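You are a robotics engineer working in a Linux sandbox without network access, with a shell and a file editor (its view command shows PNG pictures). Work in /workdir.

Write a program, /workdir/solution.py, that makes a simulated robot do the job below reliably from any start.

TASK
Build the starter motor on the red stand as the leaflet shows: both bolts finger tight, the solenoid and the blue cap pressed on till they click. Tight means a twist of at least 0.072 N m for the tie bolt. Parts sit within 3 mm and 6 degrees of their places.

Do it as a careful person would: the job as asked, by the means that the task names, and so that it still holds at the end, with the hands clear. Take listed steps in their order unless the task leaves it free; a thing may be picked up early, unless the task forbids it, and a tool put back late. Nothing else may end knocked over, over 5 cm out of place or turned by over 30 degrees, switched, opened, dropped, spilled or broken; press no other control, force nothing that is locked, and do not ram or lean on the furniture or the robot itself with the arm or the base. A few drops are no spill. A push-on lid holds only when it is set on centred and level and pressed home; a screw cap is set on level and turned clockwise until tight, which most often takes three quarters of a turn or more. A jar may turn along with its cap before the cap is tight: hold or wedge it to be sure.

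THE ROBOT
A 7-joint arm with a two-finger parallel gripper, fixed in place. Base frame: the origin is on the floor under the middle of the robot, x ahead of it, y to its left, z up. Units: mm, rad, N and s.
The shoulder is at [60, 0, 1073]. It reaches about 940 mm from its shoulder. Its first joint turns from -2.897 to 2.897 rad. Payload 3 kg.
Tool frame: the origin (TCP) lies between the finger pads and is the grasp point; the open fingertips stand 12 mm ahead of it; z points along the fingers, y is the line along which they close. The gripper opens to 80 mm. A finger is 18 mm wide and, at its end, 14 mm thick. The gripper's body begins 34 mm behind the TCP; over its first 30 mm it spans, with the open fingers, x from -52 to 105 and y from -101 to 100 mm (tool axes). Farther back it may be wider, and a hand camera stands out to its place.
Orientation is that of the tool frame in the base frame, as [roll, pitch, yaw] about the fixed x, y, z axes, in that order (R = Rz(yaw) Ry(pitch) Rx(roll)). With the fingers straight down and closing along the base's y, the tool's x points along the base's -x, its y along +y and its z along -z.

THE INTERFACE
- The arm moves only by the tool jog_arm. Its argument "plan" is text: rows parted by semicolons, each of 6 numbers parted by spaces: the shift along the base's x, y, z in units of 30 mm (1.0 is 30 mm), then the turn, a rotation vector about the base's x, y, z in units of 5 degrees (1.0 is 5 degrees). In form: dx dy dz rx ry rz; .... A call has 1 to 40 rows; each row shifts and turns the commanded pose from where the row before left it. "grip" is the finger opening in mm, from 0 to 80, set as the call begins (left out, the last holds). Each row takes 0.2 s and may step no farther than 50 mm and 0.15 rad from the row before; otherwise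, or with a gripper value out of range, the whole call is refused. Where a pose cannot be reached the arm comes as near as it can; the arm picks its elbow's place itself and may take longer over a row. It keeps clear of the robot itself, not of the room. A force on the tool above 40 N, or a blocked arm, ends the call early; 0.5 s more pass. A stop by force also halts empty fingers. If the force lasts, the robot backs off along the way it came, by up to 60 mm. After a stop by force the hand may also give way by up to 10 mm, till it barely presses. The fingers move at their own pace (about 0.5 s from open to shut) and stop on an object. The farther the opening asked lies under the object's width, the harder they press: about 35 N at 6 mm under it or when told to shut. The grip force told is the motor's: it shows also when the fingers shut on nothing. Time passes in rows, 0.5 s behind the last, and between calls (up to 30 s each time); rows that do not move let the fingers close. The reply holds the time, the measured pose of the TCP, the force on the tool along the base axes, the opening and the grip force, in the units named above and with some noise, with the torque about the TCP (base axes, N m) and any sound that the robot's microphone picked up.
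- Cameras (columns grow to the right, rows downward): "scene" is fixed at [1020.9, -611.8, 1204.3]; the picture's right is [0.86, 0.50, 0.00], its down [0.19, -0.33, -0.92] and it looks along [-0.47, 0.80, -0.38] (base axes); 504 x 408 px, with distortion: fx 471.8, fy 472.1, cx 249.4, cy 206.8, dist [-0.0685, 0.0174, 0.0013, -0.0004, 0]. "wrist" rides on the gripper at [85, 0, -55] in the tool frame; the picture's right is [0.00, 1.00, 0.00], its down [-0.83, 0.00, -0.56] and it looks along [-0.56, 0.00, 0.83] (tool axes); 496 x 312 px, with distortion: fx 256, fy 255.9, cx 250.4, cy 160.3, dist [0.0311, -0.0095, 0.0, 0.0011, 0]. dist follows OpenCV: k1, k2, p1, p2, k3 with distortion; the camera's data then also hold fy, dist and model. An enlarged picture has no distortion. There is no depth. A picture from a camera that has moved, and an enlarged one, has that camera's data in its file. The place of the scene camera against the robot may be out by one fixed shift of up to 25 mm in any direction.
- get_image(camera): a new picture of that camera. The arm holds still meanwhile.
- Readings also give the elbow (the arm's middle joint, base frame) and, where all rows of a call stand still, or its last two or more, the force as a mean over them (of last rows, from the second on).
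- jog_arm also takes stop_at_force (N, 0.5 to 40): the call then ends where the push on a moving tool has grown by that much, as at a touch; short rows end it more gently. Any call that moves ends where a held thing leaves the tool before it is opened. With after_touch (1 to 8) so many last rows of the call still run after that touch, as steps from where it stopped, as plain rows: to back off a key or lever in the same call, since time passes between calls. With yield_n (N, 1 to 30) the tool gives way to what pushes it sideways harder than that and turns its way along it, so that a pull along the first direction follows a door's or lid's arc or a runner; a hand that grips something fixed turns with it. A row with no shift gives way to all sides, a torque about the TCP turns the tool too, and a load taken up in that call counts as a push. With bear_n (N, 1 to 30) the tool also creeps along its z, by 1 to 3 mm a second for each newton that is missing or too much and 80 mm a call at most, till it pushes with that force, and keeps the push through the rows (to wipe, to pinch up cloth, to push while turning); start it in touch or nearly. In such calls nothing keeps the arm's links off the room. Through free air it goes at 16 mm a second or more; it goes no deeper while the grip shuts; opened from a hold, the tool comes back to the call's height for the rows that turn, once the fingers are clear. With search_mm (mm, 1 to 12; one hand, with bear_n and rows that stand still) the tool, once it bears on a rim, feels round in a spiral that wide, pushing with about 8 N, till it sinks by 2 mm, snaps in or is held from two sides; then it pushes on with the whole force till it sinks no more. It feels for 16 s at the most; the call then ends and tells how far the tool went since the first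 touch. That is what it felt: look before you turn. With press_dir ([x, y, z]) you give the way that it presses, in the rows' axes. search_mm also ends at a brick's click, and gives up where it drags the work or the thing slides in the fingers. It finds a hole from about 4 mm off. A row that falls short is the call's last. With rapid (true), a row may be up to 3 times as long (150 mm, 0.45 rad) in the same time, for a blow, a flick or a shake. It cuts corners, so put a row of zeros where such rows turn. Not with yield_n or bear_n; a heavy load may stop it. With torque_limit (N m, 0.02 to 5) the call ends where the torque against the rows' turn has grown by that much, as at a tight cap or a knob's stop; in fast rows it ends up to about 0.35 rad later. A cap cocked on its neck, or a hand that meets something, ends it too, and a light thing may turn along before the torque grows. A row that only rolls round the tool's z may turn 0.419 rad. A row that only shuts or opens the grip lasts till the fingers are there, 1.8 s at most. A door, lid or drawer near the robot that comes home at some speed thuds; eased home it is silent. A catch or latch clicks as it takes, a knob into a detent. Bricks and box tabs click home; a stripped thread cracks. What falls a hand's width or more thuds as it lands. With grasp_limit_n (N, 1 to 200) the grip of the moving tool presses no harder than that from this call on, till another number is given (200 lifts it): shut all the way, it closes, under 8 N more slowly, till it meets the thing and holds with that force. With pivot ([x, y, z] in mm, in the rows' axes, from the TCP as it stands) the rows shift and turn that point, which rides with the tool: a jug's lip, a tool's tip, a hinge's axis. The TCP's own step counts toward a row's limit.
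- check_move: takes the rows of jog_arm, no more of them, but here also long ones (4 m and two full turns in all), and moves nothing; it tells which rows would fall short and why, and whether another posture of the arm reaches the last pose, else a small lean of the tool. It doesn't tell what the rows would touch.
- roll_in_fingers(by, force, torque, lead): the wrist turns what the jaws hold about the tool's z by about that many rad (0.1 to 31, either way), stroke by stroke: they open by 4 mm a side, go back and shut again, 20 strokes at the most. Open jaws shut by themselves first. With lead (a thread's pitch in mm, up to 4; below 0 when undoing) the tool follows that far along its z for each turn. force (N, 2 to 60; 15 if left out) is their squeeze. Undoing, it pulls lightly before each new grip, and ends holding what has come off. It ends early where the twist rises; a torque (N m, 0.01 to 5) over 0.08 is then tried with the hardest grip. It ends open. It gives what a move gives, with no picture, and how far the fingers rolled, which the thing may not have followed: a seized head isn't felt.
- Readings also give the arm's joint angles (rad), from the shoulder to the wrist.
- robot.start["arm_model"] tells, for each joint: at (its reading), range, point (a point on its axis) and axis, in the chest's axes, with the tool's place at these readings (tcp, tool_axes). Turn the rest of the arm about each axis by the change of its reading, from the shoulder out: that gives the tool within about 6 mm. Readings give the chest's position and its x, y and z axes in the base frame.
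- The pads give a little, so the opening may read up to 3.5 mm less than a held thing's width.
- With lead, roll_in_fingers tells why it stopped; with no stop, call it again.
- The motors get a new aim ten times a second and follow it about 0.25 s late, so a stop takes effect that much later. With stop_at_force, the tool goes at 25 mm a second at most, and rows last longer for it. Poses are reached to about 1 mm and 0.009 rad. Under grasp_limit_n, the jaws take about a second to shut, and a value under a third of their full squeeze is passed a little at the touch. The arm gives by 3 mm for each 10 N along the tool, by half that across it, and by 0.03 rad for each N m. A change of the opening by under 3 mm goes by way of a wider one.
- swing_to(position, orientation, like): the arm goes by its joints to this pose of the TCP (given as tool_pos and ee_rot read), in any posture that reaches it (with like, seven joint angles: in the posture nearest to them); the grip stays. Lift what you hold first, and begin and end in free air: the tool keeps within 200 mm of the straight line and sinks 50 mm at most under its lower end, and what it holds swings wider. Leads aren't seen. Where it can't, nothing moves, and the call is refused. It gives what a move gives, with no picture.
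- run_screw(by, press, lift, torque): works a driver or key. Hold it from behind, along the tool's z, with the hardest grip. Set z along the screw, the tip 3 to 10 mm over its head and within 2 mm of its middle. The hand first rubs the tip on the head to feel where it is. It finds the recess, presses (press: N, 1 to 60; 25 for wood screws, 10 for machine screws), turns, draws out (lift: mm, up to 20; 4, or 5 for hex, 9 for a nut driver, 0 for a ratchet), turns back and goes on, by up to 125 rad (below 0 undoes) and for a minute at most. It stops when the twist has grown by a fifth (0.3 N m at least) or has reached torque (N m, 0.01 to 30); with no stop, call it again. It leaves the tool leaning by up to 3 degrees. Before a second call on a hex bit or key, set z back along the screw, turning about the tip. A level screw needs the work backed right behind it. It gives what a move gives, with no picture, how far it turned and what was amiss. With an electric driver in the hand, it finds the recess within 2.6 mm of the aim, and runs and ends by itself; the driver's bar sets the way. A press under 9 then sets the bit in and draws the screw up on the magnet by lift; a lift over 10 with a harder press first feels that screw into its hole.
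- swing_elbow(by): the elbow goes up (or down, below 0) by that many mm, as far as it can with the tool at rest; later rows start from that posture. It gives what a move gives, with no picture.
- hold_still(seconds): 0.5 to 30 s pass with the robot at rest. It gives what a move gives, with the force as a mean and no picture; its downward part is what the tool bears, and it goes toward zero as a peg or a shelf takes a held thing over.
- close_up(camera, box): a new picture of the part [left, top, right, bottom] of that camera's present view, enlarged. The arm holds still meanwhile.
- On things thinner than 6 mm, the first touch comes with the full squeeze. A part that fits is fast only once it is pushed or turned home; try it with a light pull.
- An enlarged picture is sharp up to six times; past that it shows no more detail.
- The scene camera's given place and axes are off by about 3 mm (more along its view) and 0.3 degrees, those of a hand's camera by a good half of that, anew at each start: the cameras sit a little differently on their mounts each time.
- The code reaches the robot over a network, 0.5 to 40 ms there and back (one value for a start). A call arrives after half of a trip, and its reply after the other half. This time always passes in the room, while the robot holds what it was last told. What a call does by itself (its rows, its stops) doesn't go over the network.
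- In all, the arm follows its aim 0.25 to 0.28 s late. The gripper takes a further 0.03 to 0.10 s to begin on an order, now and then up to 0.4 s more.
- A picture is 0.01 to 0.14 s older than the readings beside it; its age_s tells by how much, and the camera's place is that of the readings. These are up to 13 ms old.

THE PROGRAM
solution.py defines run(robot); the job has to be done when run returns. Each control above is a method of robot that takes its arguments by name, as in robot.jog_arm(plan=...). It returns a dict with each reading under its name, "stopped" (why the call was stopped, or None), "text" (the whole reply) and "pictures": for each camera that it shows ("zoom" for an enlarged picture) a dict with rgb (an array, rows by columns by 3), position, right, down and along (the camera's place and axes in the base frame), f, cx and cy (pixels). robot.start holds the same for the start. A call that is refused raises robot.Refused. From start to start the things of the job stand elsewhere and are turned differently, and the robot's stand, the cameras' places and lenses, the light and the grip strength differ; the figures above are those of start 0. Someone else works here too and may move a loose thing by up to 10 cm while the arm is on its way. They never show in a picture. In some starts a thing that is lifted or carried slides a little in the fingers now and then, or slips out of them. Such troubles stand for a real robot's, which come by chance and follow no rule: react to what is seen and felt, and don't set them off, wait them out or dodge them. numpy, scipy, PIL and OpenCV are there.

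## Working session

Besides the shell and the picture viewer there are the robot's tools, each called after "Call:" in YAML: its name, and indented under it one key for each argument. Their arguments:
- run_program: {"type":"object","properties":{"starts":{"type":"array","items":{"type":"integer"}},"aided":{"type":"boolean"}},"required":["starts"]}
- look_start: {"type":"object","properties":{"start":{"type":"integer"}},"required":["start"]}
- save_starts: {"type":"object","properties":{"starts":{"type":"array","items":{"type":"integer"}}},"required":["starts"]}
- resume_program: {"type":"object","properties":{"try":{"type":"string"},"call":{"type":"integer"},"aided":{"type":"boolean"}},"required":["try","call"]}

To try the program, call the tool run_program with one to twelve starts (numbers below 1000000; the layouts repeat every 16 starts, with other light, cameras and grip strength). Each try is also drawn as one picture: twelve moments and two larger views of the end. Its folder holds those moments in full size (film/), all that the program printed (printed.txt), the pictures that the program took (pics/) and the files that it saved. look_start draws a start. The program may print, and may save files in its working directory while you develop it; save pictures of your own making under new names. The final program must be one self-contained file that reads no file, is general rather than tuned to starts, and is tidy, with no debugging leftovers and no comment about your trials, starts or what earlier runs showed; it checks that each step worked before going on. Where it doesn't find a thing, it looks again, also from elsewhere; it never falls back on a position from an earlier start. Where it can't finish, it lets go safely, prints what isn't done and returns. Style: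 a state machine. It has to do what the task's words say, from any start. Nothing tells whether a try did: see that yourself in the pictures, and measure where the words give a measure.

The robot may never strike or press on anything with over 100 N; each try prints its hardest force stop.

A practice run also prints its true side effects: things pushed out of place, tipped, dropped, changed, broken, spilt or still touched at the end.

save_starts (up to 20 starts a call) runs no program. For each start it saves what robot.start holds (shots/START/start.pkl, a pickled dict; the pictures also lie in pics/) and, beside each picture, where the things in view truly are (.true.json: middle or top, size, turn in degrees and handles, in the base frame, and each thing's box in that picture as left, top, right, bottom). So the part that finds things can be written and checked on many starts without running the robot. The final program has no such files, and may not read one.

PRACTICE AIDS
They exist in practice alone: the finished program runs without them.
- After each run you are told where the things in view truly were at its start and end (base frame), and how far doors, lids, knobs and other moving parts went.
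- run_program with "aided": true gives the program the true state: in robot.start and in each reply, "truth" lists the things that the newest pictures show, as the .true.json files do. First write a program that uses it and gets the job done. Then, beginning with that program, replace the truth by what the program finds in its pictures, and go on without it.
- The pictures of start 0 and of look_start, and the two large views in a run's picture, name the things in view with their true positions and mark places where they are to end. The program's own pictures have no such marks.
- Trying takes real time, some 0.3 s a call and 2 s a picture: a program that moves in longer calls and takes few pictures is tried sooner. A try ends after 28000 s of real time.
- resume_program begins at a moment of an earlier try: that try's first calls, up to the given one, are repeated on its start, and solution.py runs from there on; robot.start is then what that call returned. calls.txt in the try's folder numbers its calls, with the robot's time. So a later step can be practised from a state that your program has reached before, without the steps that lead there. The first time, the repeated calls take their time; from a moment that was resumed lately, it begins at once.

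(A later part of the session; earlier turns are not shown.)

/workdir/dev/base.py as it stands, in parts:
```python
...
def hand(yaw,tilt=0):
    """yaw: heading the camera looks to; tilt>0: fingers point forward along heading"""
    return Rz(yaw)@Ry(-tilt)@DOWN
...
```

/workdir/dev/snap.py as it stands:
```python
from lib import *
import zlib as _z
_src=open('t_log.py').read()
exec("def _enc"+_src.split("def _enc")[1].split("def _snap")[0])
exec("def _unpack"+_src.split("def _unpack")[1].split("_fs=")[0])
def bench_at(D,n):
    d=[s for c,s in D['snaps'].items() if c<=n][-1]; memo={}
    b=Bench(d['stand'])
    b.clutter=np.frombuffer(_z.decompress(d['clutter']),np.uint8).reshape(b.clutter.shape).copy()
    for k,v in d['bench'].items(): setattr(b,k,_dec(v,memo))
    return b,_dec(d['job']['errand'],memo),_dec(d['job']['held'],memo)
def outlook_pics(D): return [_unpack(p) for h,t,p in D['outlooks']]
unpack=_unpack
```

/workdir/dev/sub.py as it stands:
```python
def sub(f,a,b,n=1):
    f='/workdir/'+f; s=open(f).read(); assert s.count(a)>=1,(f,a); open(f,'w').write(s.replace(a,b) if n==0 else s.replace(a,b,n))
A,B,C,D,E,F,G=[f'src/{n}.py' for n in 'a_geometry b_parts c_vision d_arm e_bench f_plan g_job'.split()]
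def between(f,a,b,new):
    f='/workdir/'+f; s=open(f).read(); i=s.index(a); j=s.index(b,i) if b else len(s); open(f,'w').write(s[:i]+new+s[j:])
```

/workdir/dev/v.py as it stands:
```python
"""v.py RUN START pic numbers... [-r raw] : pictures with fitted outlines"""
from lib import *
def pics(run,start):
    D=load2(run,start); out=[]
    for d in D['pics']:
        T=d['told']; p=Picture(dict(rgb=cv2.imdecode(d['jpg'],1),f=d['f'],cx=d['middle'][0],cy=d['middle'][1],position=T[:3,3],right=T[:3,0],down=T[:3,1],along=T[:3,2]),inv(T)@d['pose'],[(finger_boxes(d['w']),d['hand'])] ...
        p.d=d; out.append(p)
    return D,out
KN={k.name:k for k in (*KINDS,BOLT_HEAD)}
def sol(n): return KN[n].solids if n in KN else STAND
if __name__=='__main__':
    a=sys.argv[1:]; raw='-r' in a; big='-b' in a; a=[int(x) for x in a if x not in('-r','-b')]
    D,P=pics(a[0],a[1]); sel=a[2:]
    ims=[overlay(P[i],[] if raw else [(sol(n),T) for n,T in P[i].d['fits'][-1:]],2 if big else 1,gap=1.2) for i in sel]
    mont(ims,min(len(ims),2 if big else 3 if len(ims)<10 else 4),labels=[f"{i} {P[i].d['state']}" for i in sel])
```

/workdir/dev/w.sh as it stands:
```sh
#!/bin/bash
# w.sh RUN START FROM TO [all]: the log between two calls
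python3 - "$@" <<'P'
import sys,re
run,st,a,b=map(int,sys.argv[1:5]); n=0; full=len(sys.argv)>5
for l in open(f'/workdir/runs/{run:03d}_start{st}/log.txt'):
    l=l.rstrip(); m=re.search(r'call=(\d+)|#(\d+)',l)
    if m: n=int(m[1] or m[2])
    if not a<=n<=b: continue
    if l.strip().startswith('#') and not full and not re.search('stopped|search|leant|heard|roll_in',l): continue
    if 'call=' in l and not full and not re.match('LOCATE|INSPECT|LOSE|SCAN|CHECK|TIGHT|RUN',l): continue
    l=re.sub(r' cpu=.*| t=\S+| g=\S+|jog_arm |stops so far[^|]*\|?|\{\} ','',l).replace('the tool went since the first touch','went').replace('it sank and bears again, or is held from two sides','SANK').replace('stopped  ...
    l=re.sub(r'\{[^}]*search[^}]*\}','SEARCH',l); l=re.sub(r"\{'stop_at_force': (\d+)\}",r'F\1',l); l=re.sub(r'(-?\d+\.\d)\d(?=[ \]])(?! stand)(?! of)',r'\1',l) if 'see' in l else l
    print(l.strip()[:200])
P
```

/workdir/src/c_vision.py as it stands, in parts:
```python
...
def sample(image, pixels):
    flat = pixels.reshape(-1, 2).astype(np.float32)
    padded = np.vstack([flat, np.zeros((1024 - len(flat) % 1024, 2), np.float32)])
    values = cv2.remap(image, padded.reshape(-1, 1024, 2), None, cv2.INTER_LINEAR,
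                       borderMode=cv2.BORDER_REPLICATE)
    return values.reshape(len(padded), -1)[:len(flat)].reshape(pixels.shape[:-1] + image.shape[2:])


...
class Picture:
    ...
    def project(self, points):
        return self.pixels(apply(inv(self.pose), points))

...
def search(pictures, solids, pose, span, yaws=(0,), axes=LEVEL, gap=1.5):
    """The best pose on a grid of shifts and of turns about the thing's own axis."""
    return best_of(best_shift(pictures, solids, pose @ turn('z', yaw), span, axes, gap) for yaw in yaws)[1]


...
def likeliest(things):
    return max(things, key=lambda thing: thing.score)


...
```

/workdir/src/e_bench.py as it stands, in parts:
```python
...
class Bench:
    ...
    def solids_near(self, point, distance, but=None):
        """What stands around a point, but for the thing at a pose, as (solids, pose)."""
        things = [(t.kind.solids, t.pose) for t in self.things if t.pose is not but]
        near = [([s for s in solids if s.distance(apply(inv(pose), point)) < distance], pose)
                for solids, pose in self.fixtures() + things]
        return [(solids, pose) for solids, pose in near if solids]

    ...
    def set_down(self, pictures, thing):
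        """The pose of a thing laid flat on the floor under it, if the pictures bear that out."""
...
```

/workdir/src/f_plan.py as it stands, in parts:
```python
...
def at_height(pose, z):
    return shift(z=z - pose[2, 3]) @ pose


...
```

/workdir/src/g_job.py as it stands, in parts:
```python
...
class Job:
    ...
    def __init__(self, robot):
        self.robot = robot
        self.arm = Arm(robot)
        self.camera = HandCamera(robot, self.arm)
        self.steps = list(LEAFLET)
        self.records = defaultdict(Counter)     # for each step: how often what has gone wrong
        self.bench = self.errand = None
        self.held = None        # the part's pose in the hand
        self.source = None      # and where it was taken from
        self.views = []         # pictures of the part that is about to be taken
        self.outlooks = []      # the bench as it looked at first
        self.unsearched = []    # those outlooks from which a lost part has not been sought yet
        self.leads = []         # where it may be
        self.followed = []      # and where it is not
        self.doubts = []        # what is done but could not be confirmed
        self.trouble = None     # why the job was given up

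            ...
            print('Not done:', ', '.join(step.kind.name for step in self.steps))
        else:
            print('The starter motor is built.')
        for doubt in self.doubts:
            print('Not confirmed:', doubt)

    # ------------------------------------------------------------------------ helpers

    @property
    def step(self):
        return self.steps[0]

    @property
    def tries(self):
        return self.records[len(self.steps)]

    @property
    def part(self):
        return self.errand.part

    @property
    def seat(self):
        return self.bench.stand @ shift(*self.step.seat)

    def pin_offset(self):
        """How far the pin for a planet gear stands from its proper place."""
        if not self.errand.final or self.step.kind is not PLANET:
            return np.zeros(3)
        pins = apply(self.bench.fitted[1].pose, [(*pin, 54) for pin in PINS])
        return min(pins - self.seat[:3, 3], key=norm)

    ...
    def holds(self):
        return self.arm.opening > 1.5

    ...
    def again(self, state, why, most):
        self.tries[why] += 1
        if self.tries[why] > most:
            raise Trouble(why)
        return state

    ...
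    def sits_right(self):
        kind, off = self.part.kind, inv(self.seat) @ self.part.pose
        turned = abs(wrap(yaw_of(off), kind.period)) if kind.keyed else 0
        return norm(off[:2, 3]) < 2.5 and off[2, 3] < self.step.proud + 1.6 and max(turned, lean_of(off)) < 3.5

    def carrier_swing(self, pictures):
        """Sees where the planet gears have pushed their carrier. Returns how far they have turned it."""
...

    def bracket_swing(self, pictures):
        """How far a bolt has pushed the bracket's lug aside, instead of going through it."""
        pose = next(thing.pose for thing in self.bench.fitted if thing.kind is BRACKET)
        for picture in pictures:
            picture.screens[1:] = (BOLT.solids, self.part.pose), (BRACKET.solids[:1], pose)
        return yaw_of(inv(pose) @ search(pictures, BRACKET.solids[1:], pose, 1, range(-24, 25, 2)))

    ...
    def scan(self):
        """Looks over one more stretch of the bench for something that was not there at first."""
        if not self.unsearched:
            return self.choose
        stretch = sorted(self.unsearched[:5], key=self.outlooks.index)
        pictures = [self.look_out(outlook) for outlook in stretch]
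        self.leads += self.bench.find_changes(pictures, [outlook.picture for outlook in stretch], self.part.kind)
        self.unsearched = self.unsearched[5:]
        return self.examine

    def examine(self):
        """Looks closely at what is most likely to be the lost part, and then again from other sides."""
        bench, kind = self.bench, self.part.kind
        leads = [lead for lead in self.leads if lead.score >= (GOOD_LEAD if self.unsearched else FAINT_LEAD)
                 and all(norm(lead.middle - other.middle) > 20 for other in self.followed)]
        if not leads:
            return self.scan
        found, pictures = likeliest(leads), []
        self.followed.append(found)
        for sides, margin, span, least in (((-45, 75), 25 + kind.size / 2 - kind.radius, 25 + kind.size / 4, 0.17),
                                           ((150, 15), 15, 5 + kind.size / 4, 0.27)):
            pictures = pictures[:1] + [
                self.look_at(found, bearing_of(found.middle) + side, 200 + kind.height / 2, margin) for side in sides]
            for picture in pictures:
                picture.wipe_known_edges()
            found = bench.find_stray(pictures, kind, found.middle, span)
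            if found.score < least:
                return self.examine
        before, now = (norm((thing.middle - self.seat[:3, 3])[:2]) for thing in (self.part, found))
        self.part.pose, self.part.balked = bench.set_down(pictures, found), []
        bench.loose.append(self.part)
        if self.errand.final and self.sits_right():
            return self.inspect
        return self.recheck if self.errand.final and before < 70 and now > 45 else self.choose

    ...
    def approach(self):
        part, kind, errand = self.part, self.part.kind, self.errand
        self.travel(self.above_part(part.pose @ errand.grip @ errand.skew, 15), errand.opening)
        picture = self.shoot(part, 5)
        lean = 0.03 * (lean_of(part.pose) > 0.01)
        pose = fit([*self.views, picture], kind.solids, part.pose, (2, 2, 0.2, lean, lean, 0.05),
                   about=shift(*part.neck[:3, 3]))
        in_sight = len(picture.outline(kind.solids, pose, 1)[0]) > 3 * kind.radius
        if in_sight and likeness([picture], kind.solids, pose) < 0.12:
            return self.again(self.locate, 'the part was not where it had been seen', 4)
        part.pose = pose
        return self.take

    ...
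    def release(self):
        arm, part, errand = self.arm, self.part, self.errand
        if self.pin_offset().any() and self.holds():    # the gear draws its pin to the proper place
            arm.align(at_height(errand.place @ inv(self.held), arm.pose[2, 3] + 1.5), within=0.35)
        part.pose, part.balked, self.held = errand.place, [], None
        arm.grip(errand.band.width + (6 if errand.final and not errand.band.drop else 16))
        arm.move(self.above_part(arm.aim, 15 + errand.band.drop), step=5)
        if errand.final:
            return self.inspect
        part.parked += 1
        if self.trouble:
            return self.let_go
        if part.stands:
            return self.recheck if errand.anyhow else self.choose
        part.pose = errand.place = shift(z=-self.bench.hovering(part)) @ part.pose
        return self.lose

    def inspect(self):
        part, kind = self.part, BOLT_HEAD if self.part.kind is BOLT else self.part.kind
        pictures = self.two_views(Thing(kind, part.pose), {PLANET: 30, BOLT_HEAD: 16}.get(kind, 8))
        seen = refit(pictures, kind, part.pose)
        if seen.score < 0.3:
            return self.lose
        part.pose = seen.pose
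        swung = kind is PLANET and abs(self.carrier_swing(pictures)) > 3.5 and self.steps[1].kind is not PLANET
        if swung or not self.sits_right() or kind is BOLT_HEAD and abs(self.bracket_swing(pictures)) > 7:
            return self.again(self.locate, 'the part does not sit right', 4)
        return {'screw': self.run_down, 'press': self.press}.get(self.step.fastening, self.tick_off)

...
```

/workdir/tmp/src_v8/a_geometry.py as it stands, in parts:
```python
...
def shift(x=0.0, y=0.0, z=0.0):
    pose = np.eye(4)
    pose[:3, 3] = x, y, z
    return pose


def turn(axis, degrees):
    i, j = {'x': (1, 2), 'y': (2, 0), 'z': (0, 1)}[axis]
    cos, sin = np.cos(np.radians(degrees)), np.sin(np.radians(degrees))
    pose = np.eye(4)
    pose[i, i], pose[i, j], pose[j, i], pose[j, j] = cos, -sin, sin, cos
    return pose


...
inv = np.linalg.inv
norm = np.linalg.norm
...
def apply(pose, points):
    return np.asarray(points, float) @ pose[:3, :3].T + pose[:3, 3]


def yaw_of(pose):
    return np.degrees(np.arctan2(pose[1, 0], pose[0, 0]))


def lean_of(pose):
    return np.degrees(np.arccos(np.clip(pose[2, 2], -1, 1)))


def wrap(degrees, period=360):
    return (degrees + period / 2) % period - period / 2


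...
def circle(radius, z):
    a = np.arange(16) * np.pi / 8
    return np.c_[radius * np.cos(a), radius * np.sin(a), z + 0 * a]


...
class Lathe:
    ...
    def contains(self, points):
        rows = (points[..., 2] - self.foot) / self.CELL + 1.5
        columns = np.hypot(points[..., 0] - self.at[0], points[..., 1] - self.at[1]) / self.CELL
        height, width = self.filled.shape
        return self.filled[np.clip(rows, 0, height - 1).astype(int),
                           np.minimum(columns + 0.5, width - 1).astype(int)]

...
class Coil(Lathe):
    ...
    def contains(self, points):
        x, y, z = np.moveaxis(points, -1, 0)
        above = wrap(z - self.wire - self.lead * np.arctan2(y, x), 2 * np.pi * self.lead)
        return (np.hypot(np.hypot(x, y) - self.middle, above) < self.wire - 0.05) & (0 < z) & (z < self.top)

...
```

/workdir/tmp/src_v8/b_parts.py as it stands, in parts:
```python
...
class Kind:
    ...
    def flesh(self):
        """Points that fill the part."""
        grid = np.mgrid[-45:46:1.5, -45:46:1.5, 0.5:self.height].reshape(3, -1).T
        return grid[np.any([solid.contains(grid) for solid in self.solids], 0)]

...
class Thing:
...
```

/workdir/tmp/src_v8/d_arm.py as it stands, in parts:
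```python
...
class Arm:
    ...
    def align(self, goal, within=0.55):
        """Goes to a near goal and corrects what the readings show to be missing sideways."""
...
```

```bash
cd /workdir/dev; ./w.sh 40 140 100 250 | grep -v "LOCATE\|CHECK" | cut -c1-150; echo; ./w.sh 40 146 665 706 | cut -c1-170
```

```text
see [10, 11] 0.77 stand[-0.3 -0.3 30.0 0.1 -0.1 59.7]
see [12] 0.72 stand[-141.2 -144.2 0.0 -0.0 -0.0 56.8]
planet carrier cost 4.6 tilt 0 lean 0>0 partlean 0>0 w42 z50 open 56.0 skew 0,0
see [13] 0.67 stand[-141.2 -144.3 -0.0 -0.0 -0.0 56.5]
see [14] 0.65 stand[0.5 -0.2 100.4 0.0 0.1 -0.3] grip[-0.4 -0.3 0.4 -0.0 0.0 0.5]
see [14] 0.65 stand[0.5 -0.2 100.4 0.0 0.1 -0.3] grip[-0.4 -0.3 0.4 -0.0 0.0 0.5]
#116 32 F8 p=[630.3, -65.5, 834.0] F=[-0.7, 0.7, 0.2] w=40.9 row 32: TOUCH
INSPECT planet carrier call=118
see [15, 16] 0.69 stand[0.5 -0.1 44.1 -0.0 -0.1 -0.1]
see [17] 0.68 stand[-366.2 129.5 -0.0 -0.0 -0.0 39.5]
planet gear cost 9.2 tilt 0 lean 0>0 partlean 0>0 w18.5 z17 open 32.5 skew 0,0
see [18] 0.52 stand[-366.2 129.4 -0.1 0.0 -0.0 39.4]
see [19] 0.66 stand[0.4 13.9 116.4 0.1 0.0 45.5] grip[-0.3 -0.5 0.3 -0.0 0.0 -0.2]
see [19] 0.66 stand[0.4 13.9 116.4 0.1 0.0 45.5] grip[-0.3 -0.5 0.3 -0.0 0.0 -0.2]
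#138 20 F8 p=[645.4, -65.6, 855.7] F=[-0.2, 0.5, 1.8] w=16.8 row 20: TOUCH
INSPECT planet gear call=143
see [20, 21] 0.53 stand[-0.3 13.5 97.9 -0.0 -0.0 45.9]
see [20, 21] 0.69 stand[-0.0 -0.6 44.2 -0.1 -0.2 1.6]
see [22] 0.70 stand[-128.4 -60.1 -0.0 0.0 -0.0 0.0]
planet gear cost 12.0 tilt 10 lean 10>10 partlean 0>0 w18.5 z18 open 32.5 skew 0,0
see [23] 0.60 stand[-128.4 -60.0 -0.1 0.0 -0.0 0.0]
see [24] 0.60 stand[-12.8 -8.2 117.3 -0.0 0.1 60.9] grip[-0.2 0.6 -1.2 0.1 0.0 -0.6]
see [24] 0.60 stand[-12.8 -8.2 117.3 -0.0 0.1 60.9] grip[-0.2 0.6 -1.2 0.1 0.0 -0.6]
#164 20 F8 p=[622.6, -53.5, 855.7] F=[0.5, 0.3, 0.8] w=16.5 row 20: TOUCH
INSPECT planet gear call=170
see [25, 26] 0.53 stand[-11.7 -7.2 98.2 0.0 -0.0 61.2]
see [25, 26] 0.61 stand[0.6 0.1 44.2 -0.1 -0.2 1.1]
see [25, 26] 0.51 stand[-0.1 14.2 98.1 -0.0 -0.0 45.7]
see [27] 0.68 stand[-215.0 141.7 -0.0 0.0 0.0 39.7]
planet gear cost 39.2 tilt 5 lean 5>5 partlean 0>0 w18.5 z15 open 80 skew 0,24
see [28] 0.59 stand[-214.9 141.6 -0.1 0.0 0.0 39.7]
see [29] 0.43 stand[12.3 -6.7 118.2 -0.0 -0.1 -57.3] grip[0.0 -0.0 0.3 -0.2 -0.1 -2.3]
see [29] 0.43 stand[12.3 -6.7 118.2 -0.0 -0.1 -57.3] grip[0.0 -0.0 0.3 -0.2 -0.1 -2.3]
#194 20 F8 p=[624.0, -79.3, 864.0] F=[0.2, 0.7, 0.6] w=16.6 row 10: TOUCH
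#197 4 SEARCH p=[621.4, -81.6, 853.6] F=[2.1, 1.2, 6.9] w=16.5 went: [-2.6, -2.5, -0.6]
INSPECT planet gear call=203
see [30, 31] 0.55 stand[12.7 -7.1 97.9 0.0 0.0 -36.6]
see [30, 31] 0.58 stand[-0.3 -0.9 44.1 -0.1 -0.2 5.2]
see [30, 31] 0.54 stand[-1.4 13.1 97.8 -0.0 -0.0 48.7]
see [30, 31] 0.40 stand[-11.9 -8.8 97.9 0.0 -0.0 64.6]
AGAIN the part does not sit right
see [32] 0.67 stand[12.5 -7.0 97.9 0.0 0.0 -36.6]
see [32] 0.68 stand[12.5 -7.0 97.9 -0.0 0.0 -36.6]
planet gear cost 11.4 tilt 10 lean 10>10 partlean 0>0 w18.5 z18 open 32.5 skew 0,0
see [33] 0.57 stand[12.6 -7.0 97.8 0.0 0.2 -36.6]
#215 7 F5 p=[623.8, -77.5, 851.7] F=[0.0, -0.3, 0.4] w=32.2 row 5: TOUCH
see [34] 0.58 stand[13.0 -6.6 114.5 -0.3 0.0 -44.3] grip[0.9 -0.9 -5.0 0.1 0.0 -0.3]
see [34] 0.58 stand[13.0 -6.6 114.5 -0.3 0.0 -44.3] grip[0.9 -0.9 -5.0 0.1 0.0 -0.3]
#223 20 F8 p=[623.2, -76.6, 851.5] F=[0.5, -0.2, 0.5] w=16.5 row 17: TOUCH
INSPECT planet gear call=229
see [35, 36] 0.55 stand[12.3 -6.3 97.8 0.0 0.0 -44.2]
see [35, 36] 0.66 stand[-0.6 -0.1 43.7 -0.0 -0.1 2.6]
see [35, 36] 0.48 stand[-1.4 13.8 97.6 -0.0 -0.0 70.2]
see [35, 36] 0.38 stand[-12.1 -8.3 97.8 0.0 -0.0 64.3]
AGAIN the part does not sit right
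see [37] 0.66 stand[12.0 -6.4 97.8 0.0 0.0 -44.0]
see [37] 0.66 stand[12.0 -6.4 97.8 0.3 0.2 -44.1]
planet gear cost 11.2 tilt 10 lean 10>10 partlean 0>0 w18.5 z18 open 32.5 skew 0,0
see [38] 0.60 stand[12.0 -6.3 97.7 0.3 0.4 -44.1]
see [39] 0.57 stand[13.0 -5.7 117.0 0.3 -0.2 -45.3] grip[0.2 -0.9 -1.0 -0.1 0.1 0.3]
see [39] 0.57 stand[13.0 -5.7 117.0 0.3 -0.2 -45.3] grip[0.2 -0.9 -1.0 -0.1 0.1 0.3]
#247 20 F8 p=[624.8, -76.7, 855.8] F=[-0.1, 0.1, 0.3] w=16.4 row 19: TOUCH
INSPECT planet gear call=250

#665 25 t=1812.3 p=[535.1, 405.0, 933.2] F=[-1.2, -0.4, 2.6] w=0.0 row 17: the held thing left the tool; RESET
LOSE blue cap call=665
best 122 1.50 stand[-0.00 -0.00 204.50 0.00 0.00 -60.00] lean 0 of 1.50/0
AGAIN the part was lost
SCAN blue cap call=667
leads [(1.5, [0, 0, 212], 0), (1.5, [140, 122, 7], 0), (0.54, [-30, 45, 65], 0), (0.41, [25, 30, 65], 0), (0.37, [-35, -35, 55], 0)]
best 122 1.50 stand[-0.00 -0.00 204.50 0.00 0.00 -60.00] lean 0 of 1.50/0
best 124 0.32 stand[-3.90 -2.78 187.29 -6.34 -12.37 -67.03] lean 14 of 0.08/17 0.00/0 -0.07/81 -0.10/98
best 126 0.31 stand[-4.60 -5.47 188.53 23.05 6.93 146.71] lean 24 of 0.24/16 0.22/17 0.12/43 0.00/0
LOCATE blue cap call=687
see [127] 0.22 stand[-4.6 -5.3 188.5 23.1 6.9 146.7]
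LOSE blue cap call=689
best 127 99.00 stand[-4.60 -5.47 188.53 23.05 6.93 146.71] lean 24 of 1.50/24
AGAIN the part was lost
best 127 99.00 stand[-4.60 -5.47 188.53 23.05 6.93 146.71] lean 24 of 1.50/24
best 129 0.30 stand[-3.91 -2.95 187.01 1.28 16.42 87.37] lean 16 of 0.08/58 0.00/0 -0.07/80 -0.08/98
best 131 0.34 stand[-3.40 -3.73 188.36 17.33 -3.67 177.08] lean 18 of 0.17/20 0.14/22 0.13/42 0.00/0
LOCATE blue cap call=697
see [132] 0.40 stand[-3.1 -3.7 188.3 17.3 -3.7 177.0]
blue cap cost 17.7 tilt 20 lean 2>20 partlean 18>0 w27 z23 open 41.0 skew 0,0
see [133] 0.08 stand[-3.3 -3.6 188.3 17.0 -4.0 176.7]
AGAIN the part was not where it had been seen
LOCATE blue cap call=701
see [134] 0.37 stand[-3.0 -3.6 188.3 17.2 -3.7 176.9]
blue cap cost 17.7 tilt 20 lean 2>20 partlean 18>0 w27 z23 open 41.0 skew 0,0
see [135] 0.08 stand[-3.2 -3.6 188.3 17.0 -3.8 176.8]
AGAIN the part was not where it had been seen
LOCATE blue cap call=706
```

```bash
cd /workdir/dev; python3 v.py 40 146 123 124 125 126 132 133; ./w.sh 40 140 250 310 | grep -A4 INSPECT | cut -c1-100; ./w.sh 40 141 172 190 a | cut -c1-200
```

```text
INSPECT planet gear call=250
see [40, 41] 0.51 stand[12.1 -7.0 98.0 0.0 0.0 -44.8]
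see [40, 41] 0.67 stand[-0.4 -0.5 44.1 -0.1 -0.0 4.5]
see [40, 41] 0.49 stand[-1.8 14.1 97.8 -0.0 -0.0 70.6]
see [40, 41] 0.35 stand[-12.3 -8.5 98.0 0.0 -0.0 65.0]
--
INSPECT planet gear call=271
see [45, 46] 0.51 stand[12.2 -7.1 98.0 0.0 0.0 -43.8]
see [45, 46] 0.64 stand[-0.2 -0.8 44.2 -0.0 -0.0 3.8]
see [45, 46] 0.55 stand[-1.5 13.8 97.8 -0.0 -0.0 70.3]
see [45, 46] 0.39 stand[-12.2 -8.5 97.9 0.0 -0.1 87.0]
--
INSPECT planet gear call=296
see [50, 51] 0.55 stand[12.1 -7.0 97.8 0.0 0.0 -44.4]
see [50, 51] 0.64 stand[-0.4 -0.6 44.3 -0.0 -0.0 3.4]
see [50, 51] 0.55 stand[-1.6 13.8 97.7 -0.0 -0.0 69.9]
see [50, 51] 0.39 stand[-12.4 -8.5 97.8 -0.0 -0.1 87.0]
#172 4 t=324.4 p=[407.7, 403.1, 884.5] F=[0.4, 0.1, 0.1] w=24.9
#173 17 {'grip': 80.0} p=[424.2, 425.0, 912.3] F=[0.5, -0.4, 0.0] w=79.4
see [25, 26] 0.50 stand[-11.9 -7.0 97.7 -0.0 -0.0 60.2]
see [25, 26] 0.59 stand[-0.1 0.4 44.2 0.0 -0.0 1.8]
see [25, 26] 0.53 stand[-1.0 14.5 97.7 -0.0 -0.0 -90.0]
TICK_OFF planet gear call=174
CHOOSE planet gear call=174
LOCATE planet gear call=174
#175 17 {'grip': 80.0} p=[294.6, 745.5, 925.0] F=[-0.5, -0.1, -0.5] w=79.4
#176 20 {'grip': 80.0, 'stop_at_force': 8} p=[296.7, 746.7, 842.0] F=[-0.2, 0.3, -0.2] w=79.4
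see [27] 0.61 stand[-328.3 174.5 -0.0 0.0 0.0 33.0]
APPROACH planet gear call=177
planet gear cost 33.2 tilt 10 lean 10>10 partlean 0>0 w18.5 z15 open 32.5 skew 0,0
#178 8 t=345.6 p=[295.9, 747.0, 895.6] F=[-0.6, -0.4, -0.3] w=79.4
#179 8 {'grip': 32.5} p=[311.7, 755.5, 894.2] F=[0.3, 0.5, -0.6] w=32.9
#180 27 {'grip': 32.5, 'stop_at_force': 8} p=[311.1, 756.2, 807.9] F=[-1.3, -2.3, -0.2] w=32.9 row 21: TOUCH
DRAW_BACK planet gear call=180
AGAIN the arm met something on its way
#181 9 t=354.8 p=[311.4, 754.8, 846.3] F=[-0.5, -0.2, 0.0] w=32.9
CHOOSE planet gear call=181
LOCATE planet gear call=181
#182 8 t=365.0 p=[311.7, 754.2, 896.8] F=[0.2, 0.0, 0.2] w=32.9
#183 8 {'grip': 80.0} p=[298.0, 747.0, 895.5] F=[0.4, -0.8, -0.1] w=80.0
#184 14 {'grip': 80.0, 'stop_at_force': 8} p=[298.3, 747.4, 841.0] F=[-0.9, -0.7, -0.1] w=80.0
see [28] 0.60 stand[-328.4 174.4 -0.0 -0.0 0.0 33.0]
APPROACH planet gear call=185
planet gear cost 41.4 tilt 10 lean 10>10 partlean 0>0 w18.5 z15 open 80 skew 0,24
#186 16 {'grip': 80.0} p=[294.3, 770.1, 894.4] F=[-0.1, 0.0, -0.5] w=80.0
#187 27 {'grip': 80.0, 'stop_at_force': 8} p=[293.7, 771.0, 780.3] F=[0.2, 0.3, -0.5] w=80.0
see [29] 0.64 stand[-328.4 174.3 -0.1 0.0 0.0 32.9]
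TAKE planet gear call=188
#189 4 t=386.6 p=[292.7, 771.6, 769.9] F=[0.9, 1.0, -1.6] w=80.0
#190 4 t=387.9 p=[293.8, 770.7, 770.0] F=[0.6, -0.1, 1.1] w=80.0
```

View /workdir/tmp/m.png

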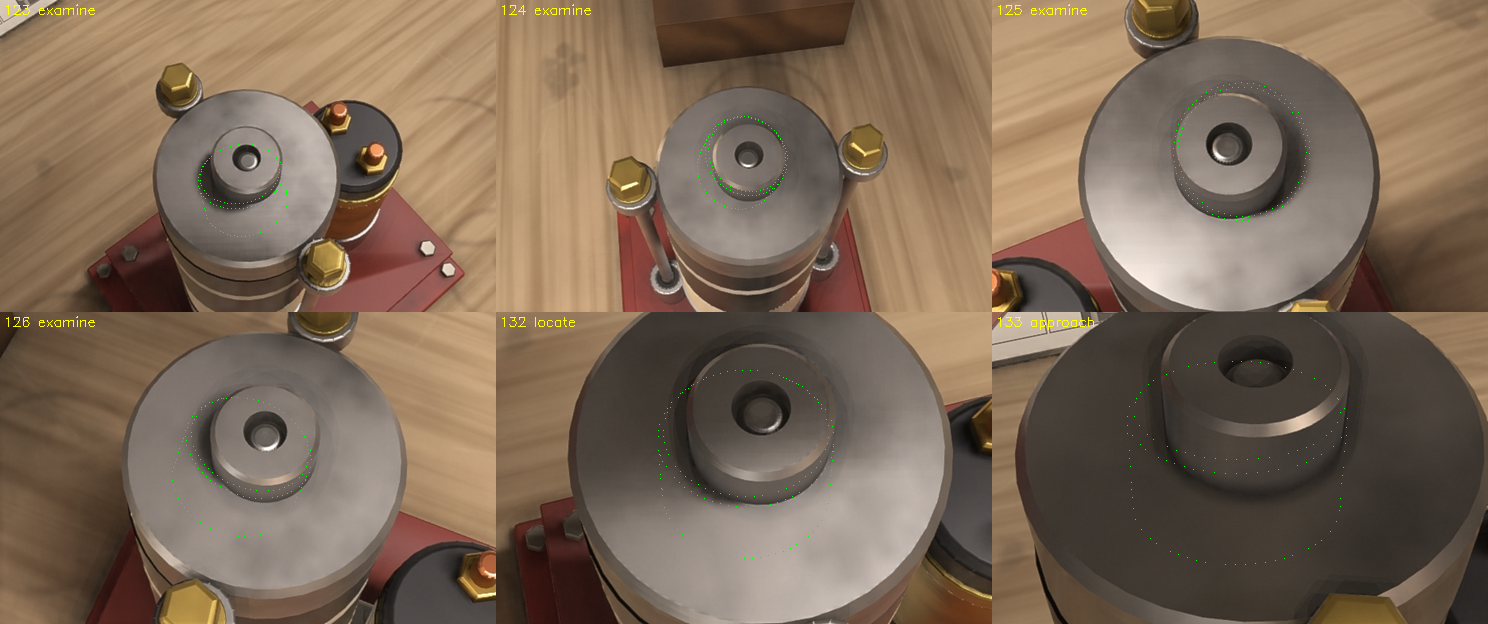

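```bash
cd /workdir/dev; cat > f2.py <<'E'
"""f2.py RUNS: accepted finds of strays: score, hue miss, overlap"""
from v import *
from snap import bench_at
import re
def overlap(b,t):
    fl=apply(t.pose,t.kind.flesh[::1+len(t.kind.flesh)//500]); S=b.solids_near(t.middle,t.kind.size/2)
    return min(np.any([np.zeros(len(fl),bool)]+[s.contains(apply(inv(T),fl+(0,0,l))) for ss,T in S for s in ss],0).mean() for l in (0,3))
def miss(b,P,t):
    body=t.kind.solids[0]; pts=np.vstack([circle(0.85*r,z) for r,z in body.section if r>body.radius/2])
    return min(norm(np.median(sample(p.hues,p.project(apply(t.pose,pts))),0)-b.hue-t.kind.hue) for p in P)/(0.14+0.2*norm(t.kind.hue)**2)
rows=defaultdict(list)
for run in map(int,sys.argv[1:]):
  for f in sorted(glob.glob(f'/workdir/runs/{run:03d}_start*/log.txt')):
    st=int(re.search(r'start(\d+)',f)[1]); txt=open(f).read()
    M=re.findall(r'best (\d+) (0\.\d+) stand\[([^\]]*)\] lean (\d+)[^\n]*\n(?:CHOOSE|RECHECK|INSPECT)[^\n]*call=(\d+)',txt)
    if not M: continue
    try: D,P=pics(run,st)
    except Exception: continue
    for i,s,v,lean,n in M:
        b,e,_=bench_at(D,int(n)-1); v=np.array(v.split(),float); T=shift(*v[:3]); T[:3,:3]=Rotation.from_euler('xyz',v[3:],degrees=True).as_matrix()
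        t=Thing(KN[e.part.kind.name],b.stand@T); i=int(i); m,o=miss(b,P[i-1:i+1],t),overlap(b,t)
        rows[t.kind.name].append(f'{s[1:]}/h{m:.1f}'+(f'/o{o:.2f}' if o>0.02 else '')+(f'({run}/{st}#{i},l{lean})' if float(s)<0.4 or m>1.3 or o>0.1 else ''))
for k,v in rows.items(): print(k,' '.join(sorted(v)))
E
timeout 550 python3 f2.py $(seq 31 40)
```

```text
solenoid can .38/h2.1/o0.30(31/80#142,l103) .51/h0.7 .53/h0.9 .53/h2.3(34/97#7,l88) .57/h0.7 .61/h0.5 .74/h0.4
pinion drive .55/h0.1 .68/h0.2 .71/h0.1 .72/h0.1 .72/h0.1 .72/h0.1 .72/h0.1
planet gear .38/h0.7(31/83#22,l4) .41/h0.8/o0.04 .42/h0.3 .42/h0.8 .44/h0.7 .46/h0.7 .48/h0.8 .50/h0.9 .51/h0.7 .52/h0.9 .58/h1.1
planet carrier .45/h0.5 .50/h0.1 .51/h0.2 .51/h0.3 .52/h0.4 .52/h0.5 .53/h0.2 .54/h0.2 .55/h0.4 .55/h0.5 .58/h0.2 .59/h0.5 .61/h0.2 .62/h0.2
ring gear .54/h0.2 .64/h0.1 .65/h0.1 .65/h0.1 .66/h0.2 .68/h0.3 .70/h0.1 .71/h0.1 .74/h0.1
bearing disc .76/h0.4 .76/h0.5 .77/h0.5 .78/h0.4 .78/h0.6 .79/h0.5 .79/h0.5 .80/h0.5 .80/h0.6 .80/h0.6 .80/h0.6 .81/h0.4 .81/h0.4 .81/h0.5 .81/h0.6 .82/h0.5 .82/h0.6 .83/h0.5 .83/h0.6
solenoid core .46/h0.5 .49/h0.5 .50/h0.5 .51/h0.5 .52/h0.4 .52/h0.5 .52/h0.5 .52/h0.5 .53/h0.3 .54/h0.4 .56/h0.3 .56/h0.4 .57/h0.2 .61/h0.1 .61/h0.2
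return spring .29/h3.3(33/98#187,l23) .30/h3.2(33/98#202,l21) .30/h3.2(33/98#207,l23) .30/h3.3(33/98#171,l22) .31/h3.2(33/98#197,l22) .32/h3.3(33/98#192,l23) .33/h3.2(33/98#178,l21) .45/h1.8(33/103#126,l90) .47/h1.3 .49/h0.4 .51/h2.1(33/102#100,l91) .53/h1.6(33/103#122,l89) .57/h0.5 .58/h0.7 .59/h0.4 .60/h0.5
brush ring .61/h0.4 .64/h0.1 .64/h0.4 .64/h0.4 .64/h0.5 .66/h0.3 .73/h0.6 .74/h0.5
field yoke .59/h0.2 .62/h0.2 .68/h0.2 .69/h0.2 .71/h0.2/o0.06 .73/h0.4 .74/h0.2 .75/h0.1 .75/h0.1 .79/h0.1
rear bracket .45/h0.2 .56/h0.3 .56/h0.3 .67/h0.2 .73/h0.3
tie bolt .43/h0.4/o0.25(33/104#137,l6) .51/h0.4/o0.24(35/98#84,l6) .71/h0.6
blue cap .31/h2.2/o0.62(40/146#126,l24) .34/h2.2/o0.65(40/146#131,l18) .75/h0.1 .75/h0.3 .78/h0.0 .81/h0.1 .81/h0.1 .82/h0.1 .83/h0.1
armature .42/h0.4 .46/h0.3 .47/h0.2 .48/h0.4 .50/h1.2 .51/h0.9/o0.03
```

```bash
cd /workdir/dev; python3 - <<'E'
from sub import *
sub(G,'''        if not self.unsearched:
            return self.choose
''','''        if not self.unsearched:
            return self.regain if self.finds else self.choose
''')
sub(G,'''        before, now = (norm((thing.middle - self.seat[:3, 3])[:2]) for thing in (self.part, found))
        self.part.pose, self.part.balked = bench.set_down(pictures, found), []
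        bench.loose.append(self.part)
''','''        self.finds.append(replace(found, pose=bench.set_down(pictures, found)))
        misled = self.tries['the part was not where it had been seen'] > 2
        return self.regain if found.score > (0.6 if misled else 0.4) else self.examine

    def regain(self):
        """Takes the best of the finds for the lost part."""
        found = likeliest(self.finds)
        before, now = (norm((thing.middle - self.seat[:3, 3])[:2]) for thing in (self.part, found))
        self.part.pose, self.part.balked = found.pose, []
        self.bench.loose.append(self.part)
''')
sub(G,'''        self.followed = []
        self.bench.loose.remove(part)''','''        self.followed, self.finds = [], []
        self.bench.loose.remove(part)''')
sub(G,'''        self.followed = []      # and where it is not
''','''        self.followed = []      # the leads that have been looked at
        self.finds = []         # and what looked like the part there
''')
sub(G,'''            return self.again(self.locate, 'the part was not where it had been seen', 4)''','''            why = 'the part was not where it had been seen'
            return self.again(self.lose if self.tries[why] == 2 else self.locate, why, 6)''')
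sub(G,'''        if self.pin_offset().any() and self.holds():    # the gear draws its pin to the proper place
            arm.align(at_height(errand.place @ inv(self.held), arm.pose[2, 3] + 1.5), within=0.35)
''','''        if self.pin_offset().any() and self.holds():
            self.turn_carrier_back()
''')
sub(G,'''    def bracket_swing(self''','''    def turn_carrier_back(self):
        """Draws the carrier round by the gear in the hand. For the play between them, the gear goes past its place."""
        stand = self.bench.stand
        swing = wrap(yaw_of(inv(stand) @ self.bench.fitted[1].pose), 120)
        past = stand @ turn('z', -np.clip(swing, -3.5, 3.5)) @ inv(stand) @ self.errand.place
        self.arm.align(at_height(past @ inv(self.held), self.arm.pose[2, 3] + 1.5), within=0.35)

    def bracket_swing(self''')
sub(G,'''    def pin_offset(self):''','''    @property
    def leeway(self):
        """How far a part may be turned from its place: little at first, but always less than the task allows."""
        return min(3.5 + self.tries['the part does not sit right'] / 2, 5.5)

    def pin_offset(self):''')
sub(G,"max(turned, lean_of(off)) < 3.5","max(turned, lean_of(off)) < self.leeway")
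sub(G,"abs(self.carrier_swing(pictures)) > 3.5 and","abs(self.carrier_swing(pictures)) > self.leeway and")
E
./w.sh 40 141 335 356 | cut -c1-140; echo; ./w.sh 40 144 520 546 | cut -c1-140; echo; ./w.sh 40 149 183 204 | cut -c1-140;  ./w.sh 40 149 273 308 | cut -c1-140; echo; ./w.sh 40 148 105 145 | cut -c1-140
```

```text
best 63 0.61 stand[448.36 139.37 -0.18 0.09 -0.25 104.57] lean 0 of 0.14/130 0.07/49 0.07/66 0.00/0
LOCATE brush ring call=336
see [64] 0.70 stand[448.6 139.3 0.0 -0.0 0.0 104.3]
brush ring cost 17.2 tilt 0 lean 0>0 partlean 0>0 w47 z18 open 61.0 skew 6,0
see [65] 0.62 stand[448.4 139.3 -0.0 -0.0 0.0 104.4]
CHECK_GRIP brush ring call=346
see [66] 0.35 stand[0.6 0.4 199.0 0.0 0.1 86.5] grip[-0.7 -0.2 -1.0 -0.1 -0.1 3.5]
see [66] 0.41 stand[-0.4 0.8 197.8 1.3 1.5 89.9] grip[-1.7 -0.4 0.2 -2.1 -0.1 0.2]
see [66] 0.36 stand[-0.1 0.9 197.7 0.1 0.5 86.7] grip[-1.7 -0.2 0.2 -0.5 0.0 3.3]
see [66] 0.38 stand[0.2 0.6 198.5 0.5 0.5 89.9] grip[-1.1 -0.3 -0.4 -0.7 -0.3 0.1]
see [66] 0.42 stand[-0.7 0.7 197.7 1.9 2.3 87.2] grip[-1.9 -0.4 0.3 -3.1 -0.0 2.9]
see [66] 0.42 stand[-0.7 0.7 197.7 1.9 2.3 87.2] grip[-1.9 -0.4 0.3 -3.1 -0.0 2.9]
#350 21 F8 p=[420.1, 396.8, 933.7] F=[-0.2, 0.2, 1.5] w=47.2 row 20: TOUCH
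INSPECT brush ring call=352
see [67, 68] 0.63 stand[0.8 -0.0 175.1 0.0 0.0 93.9]
AGAIN the part does not sit right
LOCATE brush ring call=356

see [96, 97] 0.66 stand[56.0 0.0 98.3 0.0 -0.1 -97.8]
LOCATE solenoid can call=523
see [98] 0.78 stand[165.7 -7.6 0.0 0.0 -0.0 143.4]
solenoid can cost 11.5 tilt 40 lean 40>40 partlean 0>0 w44 z52 open 58.0 skew 0,0
see [99] 0.41 stand[165.7 -7.6 -0.1 0.0 -0.0 143.2]
CHECK_GRIP solenoid can call=534
see [100] 0.70 stand[55.7 -0.8 123.0 0.1 0.4 179.8] grip[3.3 0.4 4.0 -0.1 -0.0 0.1]
see [100] 0.80 stand[53.8 -0.4 123.5 -0.0 -0.9 179.9] grip[2.6 0.2 4.1 -0.0 -1.3 -0.0]
see [100] 0.78 stand[54.3 -0.4 123.3 0.0 0.4 179.9] grip[2.1 0.1 4.7 -0.0 0.0 0.0]
see [100] 0.77 stand[53.3 -0.4 123.7 -0.0 -2.4 179.9] grip[3.2 0.3 3.4 -0.0 -2.9 -0.0]
see [100] 0.80 stand[54.3 -1.3 123.4 0.9 -0.0 -179.1] grip[2.4 0.2 4.3 -1.3 -0.4 -0.1]
see [100] 0.80 stand[53.8 -0.4 123.5 -0.0 -0.9 179.9] grip[2.6 0.2 4.1 -0.0 -1.3 -0.0]
INSPECT solenoid can call=542
see [101, 102] 0.70 stand[56.4 0.4 71.7 -0.0 0.1 175.1]
AGAIN the part does not sit right
LOCATE solenoid can call=546

see [25, 26] 0.55 stand[-12.8 -7.9 97.7 0.0 -0.0 -6.8]
see [25, 26] 0.62 stand[0.0 -0.6 43.9 -0.0 0.3 118.2]
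see [25, 26] 0.53 stand[0.1 14.0 97.5 -0.0 -0.0 -1.1]
LOCATE planet gear call=184
see [27] 0.57 stand[-285.1 64.2 27.0 0.0 0.0 0.0]
see [27] 0.61 stand[-286.3 64.8 27.0 0.3 0.8 0.0]
armature cost 29.0 tilt 0 lean 1>0 partlean 1>0 w24 z90 open 38.0 skew 0,0 PARK
see [28] 0.52 stand[-286.5 65.1 27.0 0.5 1.0 0.0]
CHECK_GRIP planet gear call=197
see [29] 0.62 stand[-285.5 -2.1 59.4 0.1 0.1 -65.2] grip[-0.4 1.4 0.2 -0.1 0.0 0.0]
see [29] 0.62 stand[-285.5 -2.1 59.4 0.1 0.1 -65.2] grip[-0.4 1.4 0.2 -0.1 0.0 0.0]
LOCATE planet gear call=202
see [43, 44] 0.83 stand[-0.5 0.5 109.9 -0.1 -0.0 45.1]
LOCATE armature call=275
see [45] 0.28 stand[-287.0 -0.0 27.0 0.0 -0.0 -65.2]
see [45] 0.27 stand[-286.7 -0.0 27.0 0.1 -0.1 -65.2]
LOSE armature call=277
best 45 99.00 stand[-284.59 -1.74 27.00 0.00 -0.00 -65.26] lean 0 of 1.50/0
AGAIN the part was lost
best 45 99.00 stand[-284.59 -1.74 27.00 0.00 -0.00 -65.26] lean 0 of 1.50/0
best 47 0.50 stand[-280.85 -8.60 24.64 7.58 -1.51 -134.97] lean 8 of 0.16/148 0.13/35 0.10/9 0.00/0
best 49 0.51 stand[-281.03 -5.07 25.28 0.50 5.57 143.11] lean 6 of 0.23/155 0.18/176 0.18/152 0.00/0
LOCATE armature call=285
see [50] 0.45 stand[-280.7 -4.7 25.2 0.5 5.5 143.1]
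see [50] 0.51 stand[-281.9 -5.6 25.2 1.5 5.3 142.9]
armature cost 3.0 tilt 0 lean 6>0 partlean 6>0 w24 z90 open 38.0 skew 0,0
see [51] 0.50 stand[-282.4 -6.4 25.2 2.2 5.3 142.8]
CHECK_GRIP armature call=299
see [52] 0.57 stand[-0.9 -1.9 128.9 -0.0 0.3 75.1] grip[0.3 1.3 1.6 -0.0 -0.1 -0.0]
see [52] 0.57 stand[-0.9 -1.9 128.9 -0.0 0.3 75.1] grip[0.3 1.3 1.6 -0.0 -0.1 -0.0]
#302 24 F8 p=[421.7, 399.6, 952.6] F=[-0.8, 1.0, -2.4] w=23.4 row 9: TOUCH
#305 4 SEARCH p=[420.9, 401.5, 928.4] F=[0.3, -0.3, -2.5] w=23.5 went: [-1.3, 1.4, -24.1] | row 4: SANK; RESET
INSPECT armature call=307

see [10, 11] 0.76 stand[-0.3 -0.5 29.6 0.1 -0.0 89.7]
LOCATE planet carrier call=106
see [12] 0.59 stand[-360.0 -31.0 -0.0 -0.0 -0.0 41.3]
planet carrier cost 4.1 tilt 0 lean 0>0 partlean 0>0 w42 z50 open 56.0 skew 0,0
see [13] 0.04 stand[-360.1 -31.0 -0.0 -0.0 -0.0 40.9]
AGAIN the part was not where it had been seen
LOCATE planet carrier call=111
see [14] 0.05 stand[-364.5 -27.8 -0.0 -0.0 0.0 137.5]
LOSE planet carrier call=115
best 14 99.00 stand[-360.09 -31.05 -0.00 -0.00 -0.00 41.30] lean 0 of 1.50/0
AGAIN the part was lost
best 14 99.00 stand[-360.09 -31.05 -0.00 -0.00 -0.00 41.30] lean 0 of 1.50/0
best 16 0.16 stand[-446.42 -38.51 59.58 -164.31 -42.99 -18.60] lean 135 of 0.13/89 0.06/166 0.00/0 -0.03/167
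best 16 1.50 stand[-0.00 -0.00 67.50 0.00 0.00 -0.00] lean 0 of
best 18 0.00 stand[-0.00 -0.00 99.95 -0.00 -0.00 45.03] lean 0 of -0.02/82 -0.04/84 -0.05/79 -0.11/71
SCAN planet carrier call=123
leads [(99.0, [-360, -31, 32], 0), (4.84, [-420, -40, 15], 0), (1.5, [0, 0, 100], 0), (0.98, [-485, -40, 5], 0), (0.4, [-375, -85, 35], 0)]
best 18 4.84 stand[-420.00 -40.00 -17.45 -0.00 -0.00 45.03] lean 0 of
best 20 0.44 stand[-447.81 -46.88 52.53 136.70 -1.24 100.41] lean 137 of 0.37/139 0.30/125 0.20/107 0.00/0
best 22 0.50 stand[-448.03 -46.92 52.52 136.30 -0.89 100.65] lean 136 of 0.40/139 0.24/125 0.22/125 0.00/0
LOCATE planet carrier call=142
see [23] 0.70 stand[-448.4 -46.9 53.0 135.9 -0.9 100.8]
planet carrier cost 48.9 tilt 105 lean 31>33 partlean 136>72 w42 z42 open 56.0 skew 0,0 PARK
see [24] 0.54 stand[-448.5 -46.9 53.1 135.9 -0.8 100.6]
```

```bash
cd /workdir/dev; grep -h -A2 'CHECK_GRIP brush' ../runs/0{36,37,39,40}_start*/log.txt | grep -A1 CHECK | grep see | sed 's/.*see//; s/stand\[[^]]*\]//' | paste - - ; python3 v.py 40 141 65 66 -b
```

```text
 [58] 0.62  grip[-0.77 0.15 -0.78 -0.10 -0.15 0.18]	 [89] 0.55  grip[-0.24 -0.08 0.06 0.04 0.07 0.35]
 [54] 0.44  grip[-0.42 -0.46 -0.18 0.11 0.35 -0.09]	 [54] 0.53  grip[1.18 0.83 -1.68 0.05 0.25 0.04]
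 [54] 0.53  grip[0.08 0.26 -0.38 0.01 0.36 0.14]	 [54] 0.52  grip[0.22 -0.53 -1.79 -0.03 0.11 0.34]
 [66] 0.51  grip[-0.93 -0.55 -1.10 -0.05 0.14 -0.05]	 [57] 0.54  grip[-0.30 0.88 0.30 -0.04 0.06 0.16]
 [59] 0.51  grip[0.42 -0.04 0.96 0.02 0.06 0.35]	 [70] 0.49  grip[0.07 -0.28 1.72 0.06 -0.18 0.39]
 [62] 0.53  grip[-0.25 0.36 0.67 -0.06 -0.05 0.53]	 [78] 0.55  grip[0.79 -0.46 0.79 0.04 -0.11 0.16]
 [54] 0.54  grip[-0.11 -0.84 0.51 -0.01 -0.12 0.13]	 [66] 0.50  grip[2.53 0.11 -0.31 0.07 0.40 -0.09]
 [63] 0.62  grip[0.38 0.27 1.22 -0.04 0.07 0.02]	 [70] 0.55  grip[-0.65 -0.72 0.37 -0.00 0.22 0.10]
 [60] 0.59  grip[-0.81 0.10 4.25 0.09 0.27 0.07]	 [54] 0.61  grip[0.24 -0.64 0.16 -0.02 0.21 0.21]
 [54] 0.48  grip[-0.15 -0.41 0.28 -0.10 0.17 -0.43]	 [54] 0.50  grip[-0.53 0.49 -0.76 -0.06 -0.03 0.10]
 [54] 0.45  grip[-0.35 0.48 2.22 0.07 0.06 0.00]	 [84] 0.54  grip[0.68 0.19 0.56 -0.13 0.25 0.42]
 [54] 0.48  grip[-0.22 -1.29 0.16 0.04 -0.12 -0.05]	 [66] 0.38  grip[0.85 0.66 -0.76 0.12 -0.00 -0.02]
 [67] 0.36  grip[1.02 0.56 -1.28 0.18 -0.04 -0.25]	 [53] 0.37  grip[-0.08 0.81 -1.56 -0.03 0.05 0.07]
 [61] 0.50  grip[-1.32 -0.29 0.74 -0.08 0.19 0.62]	 [61] 0.43  grip[-0.98 -0.60 -0.99 -0.09 0.11 0.14]
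 [54] 0.51  grip[-0.21 0.65 1.46 -0.04 -0.03 0.19]	 [66] 0.35  grip[-0.73 -0.29 -1.02 -0.18 -0.18 3.58]
 [71] 0.54  grip[1.05 -0.32 0.32 0.03 -0.00 -0.22]	 [68] 0.63  grip[0.39 -0.87 -0.35 0.05 -0.20 -0.17]
 [63] 0.54  grip[-0.18 -0.49 -0.14 0.04 0.00 0.05]	 [54] 0.54  grip[0.40 -0.42 7.08 0.07 -0.02 0.26]
 [65] 0.51  grip[0.15 -0.27 0.73 -0.12 0.00 0.76]	 [72] 0.48  grip[-0.85 -0.04 1.18 0.03 -0.11 -0.16]
 [54] 0.51  grip[-0.04 0.58 -0.66 0.10 0.25 -0.34]	 [72] 0.54  grip[0.36 -0.49 0.39 0.16 -0.11 -0.30]
 [73] 0.40  grip[-0.37 0.83 -0.69 0.05 -0.28 -0.18]	
```

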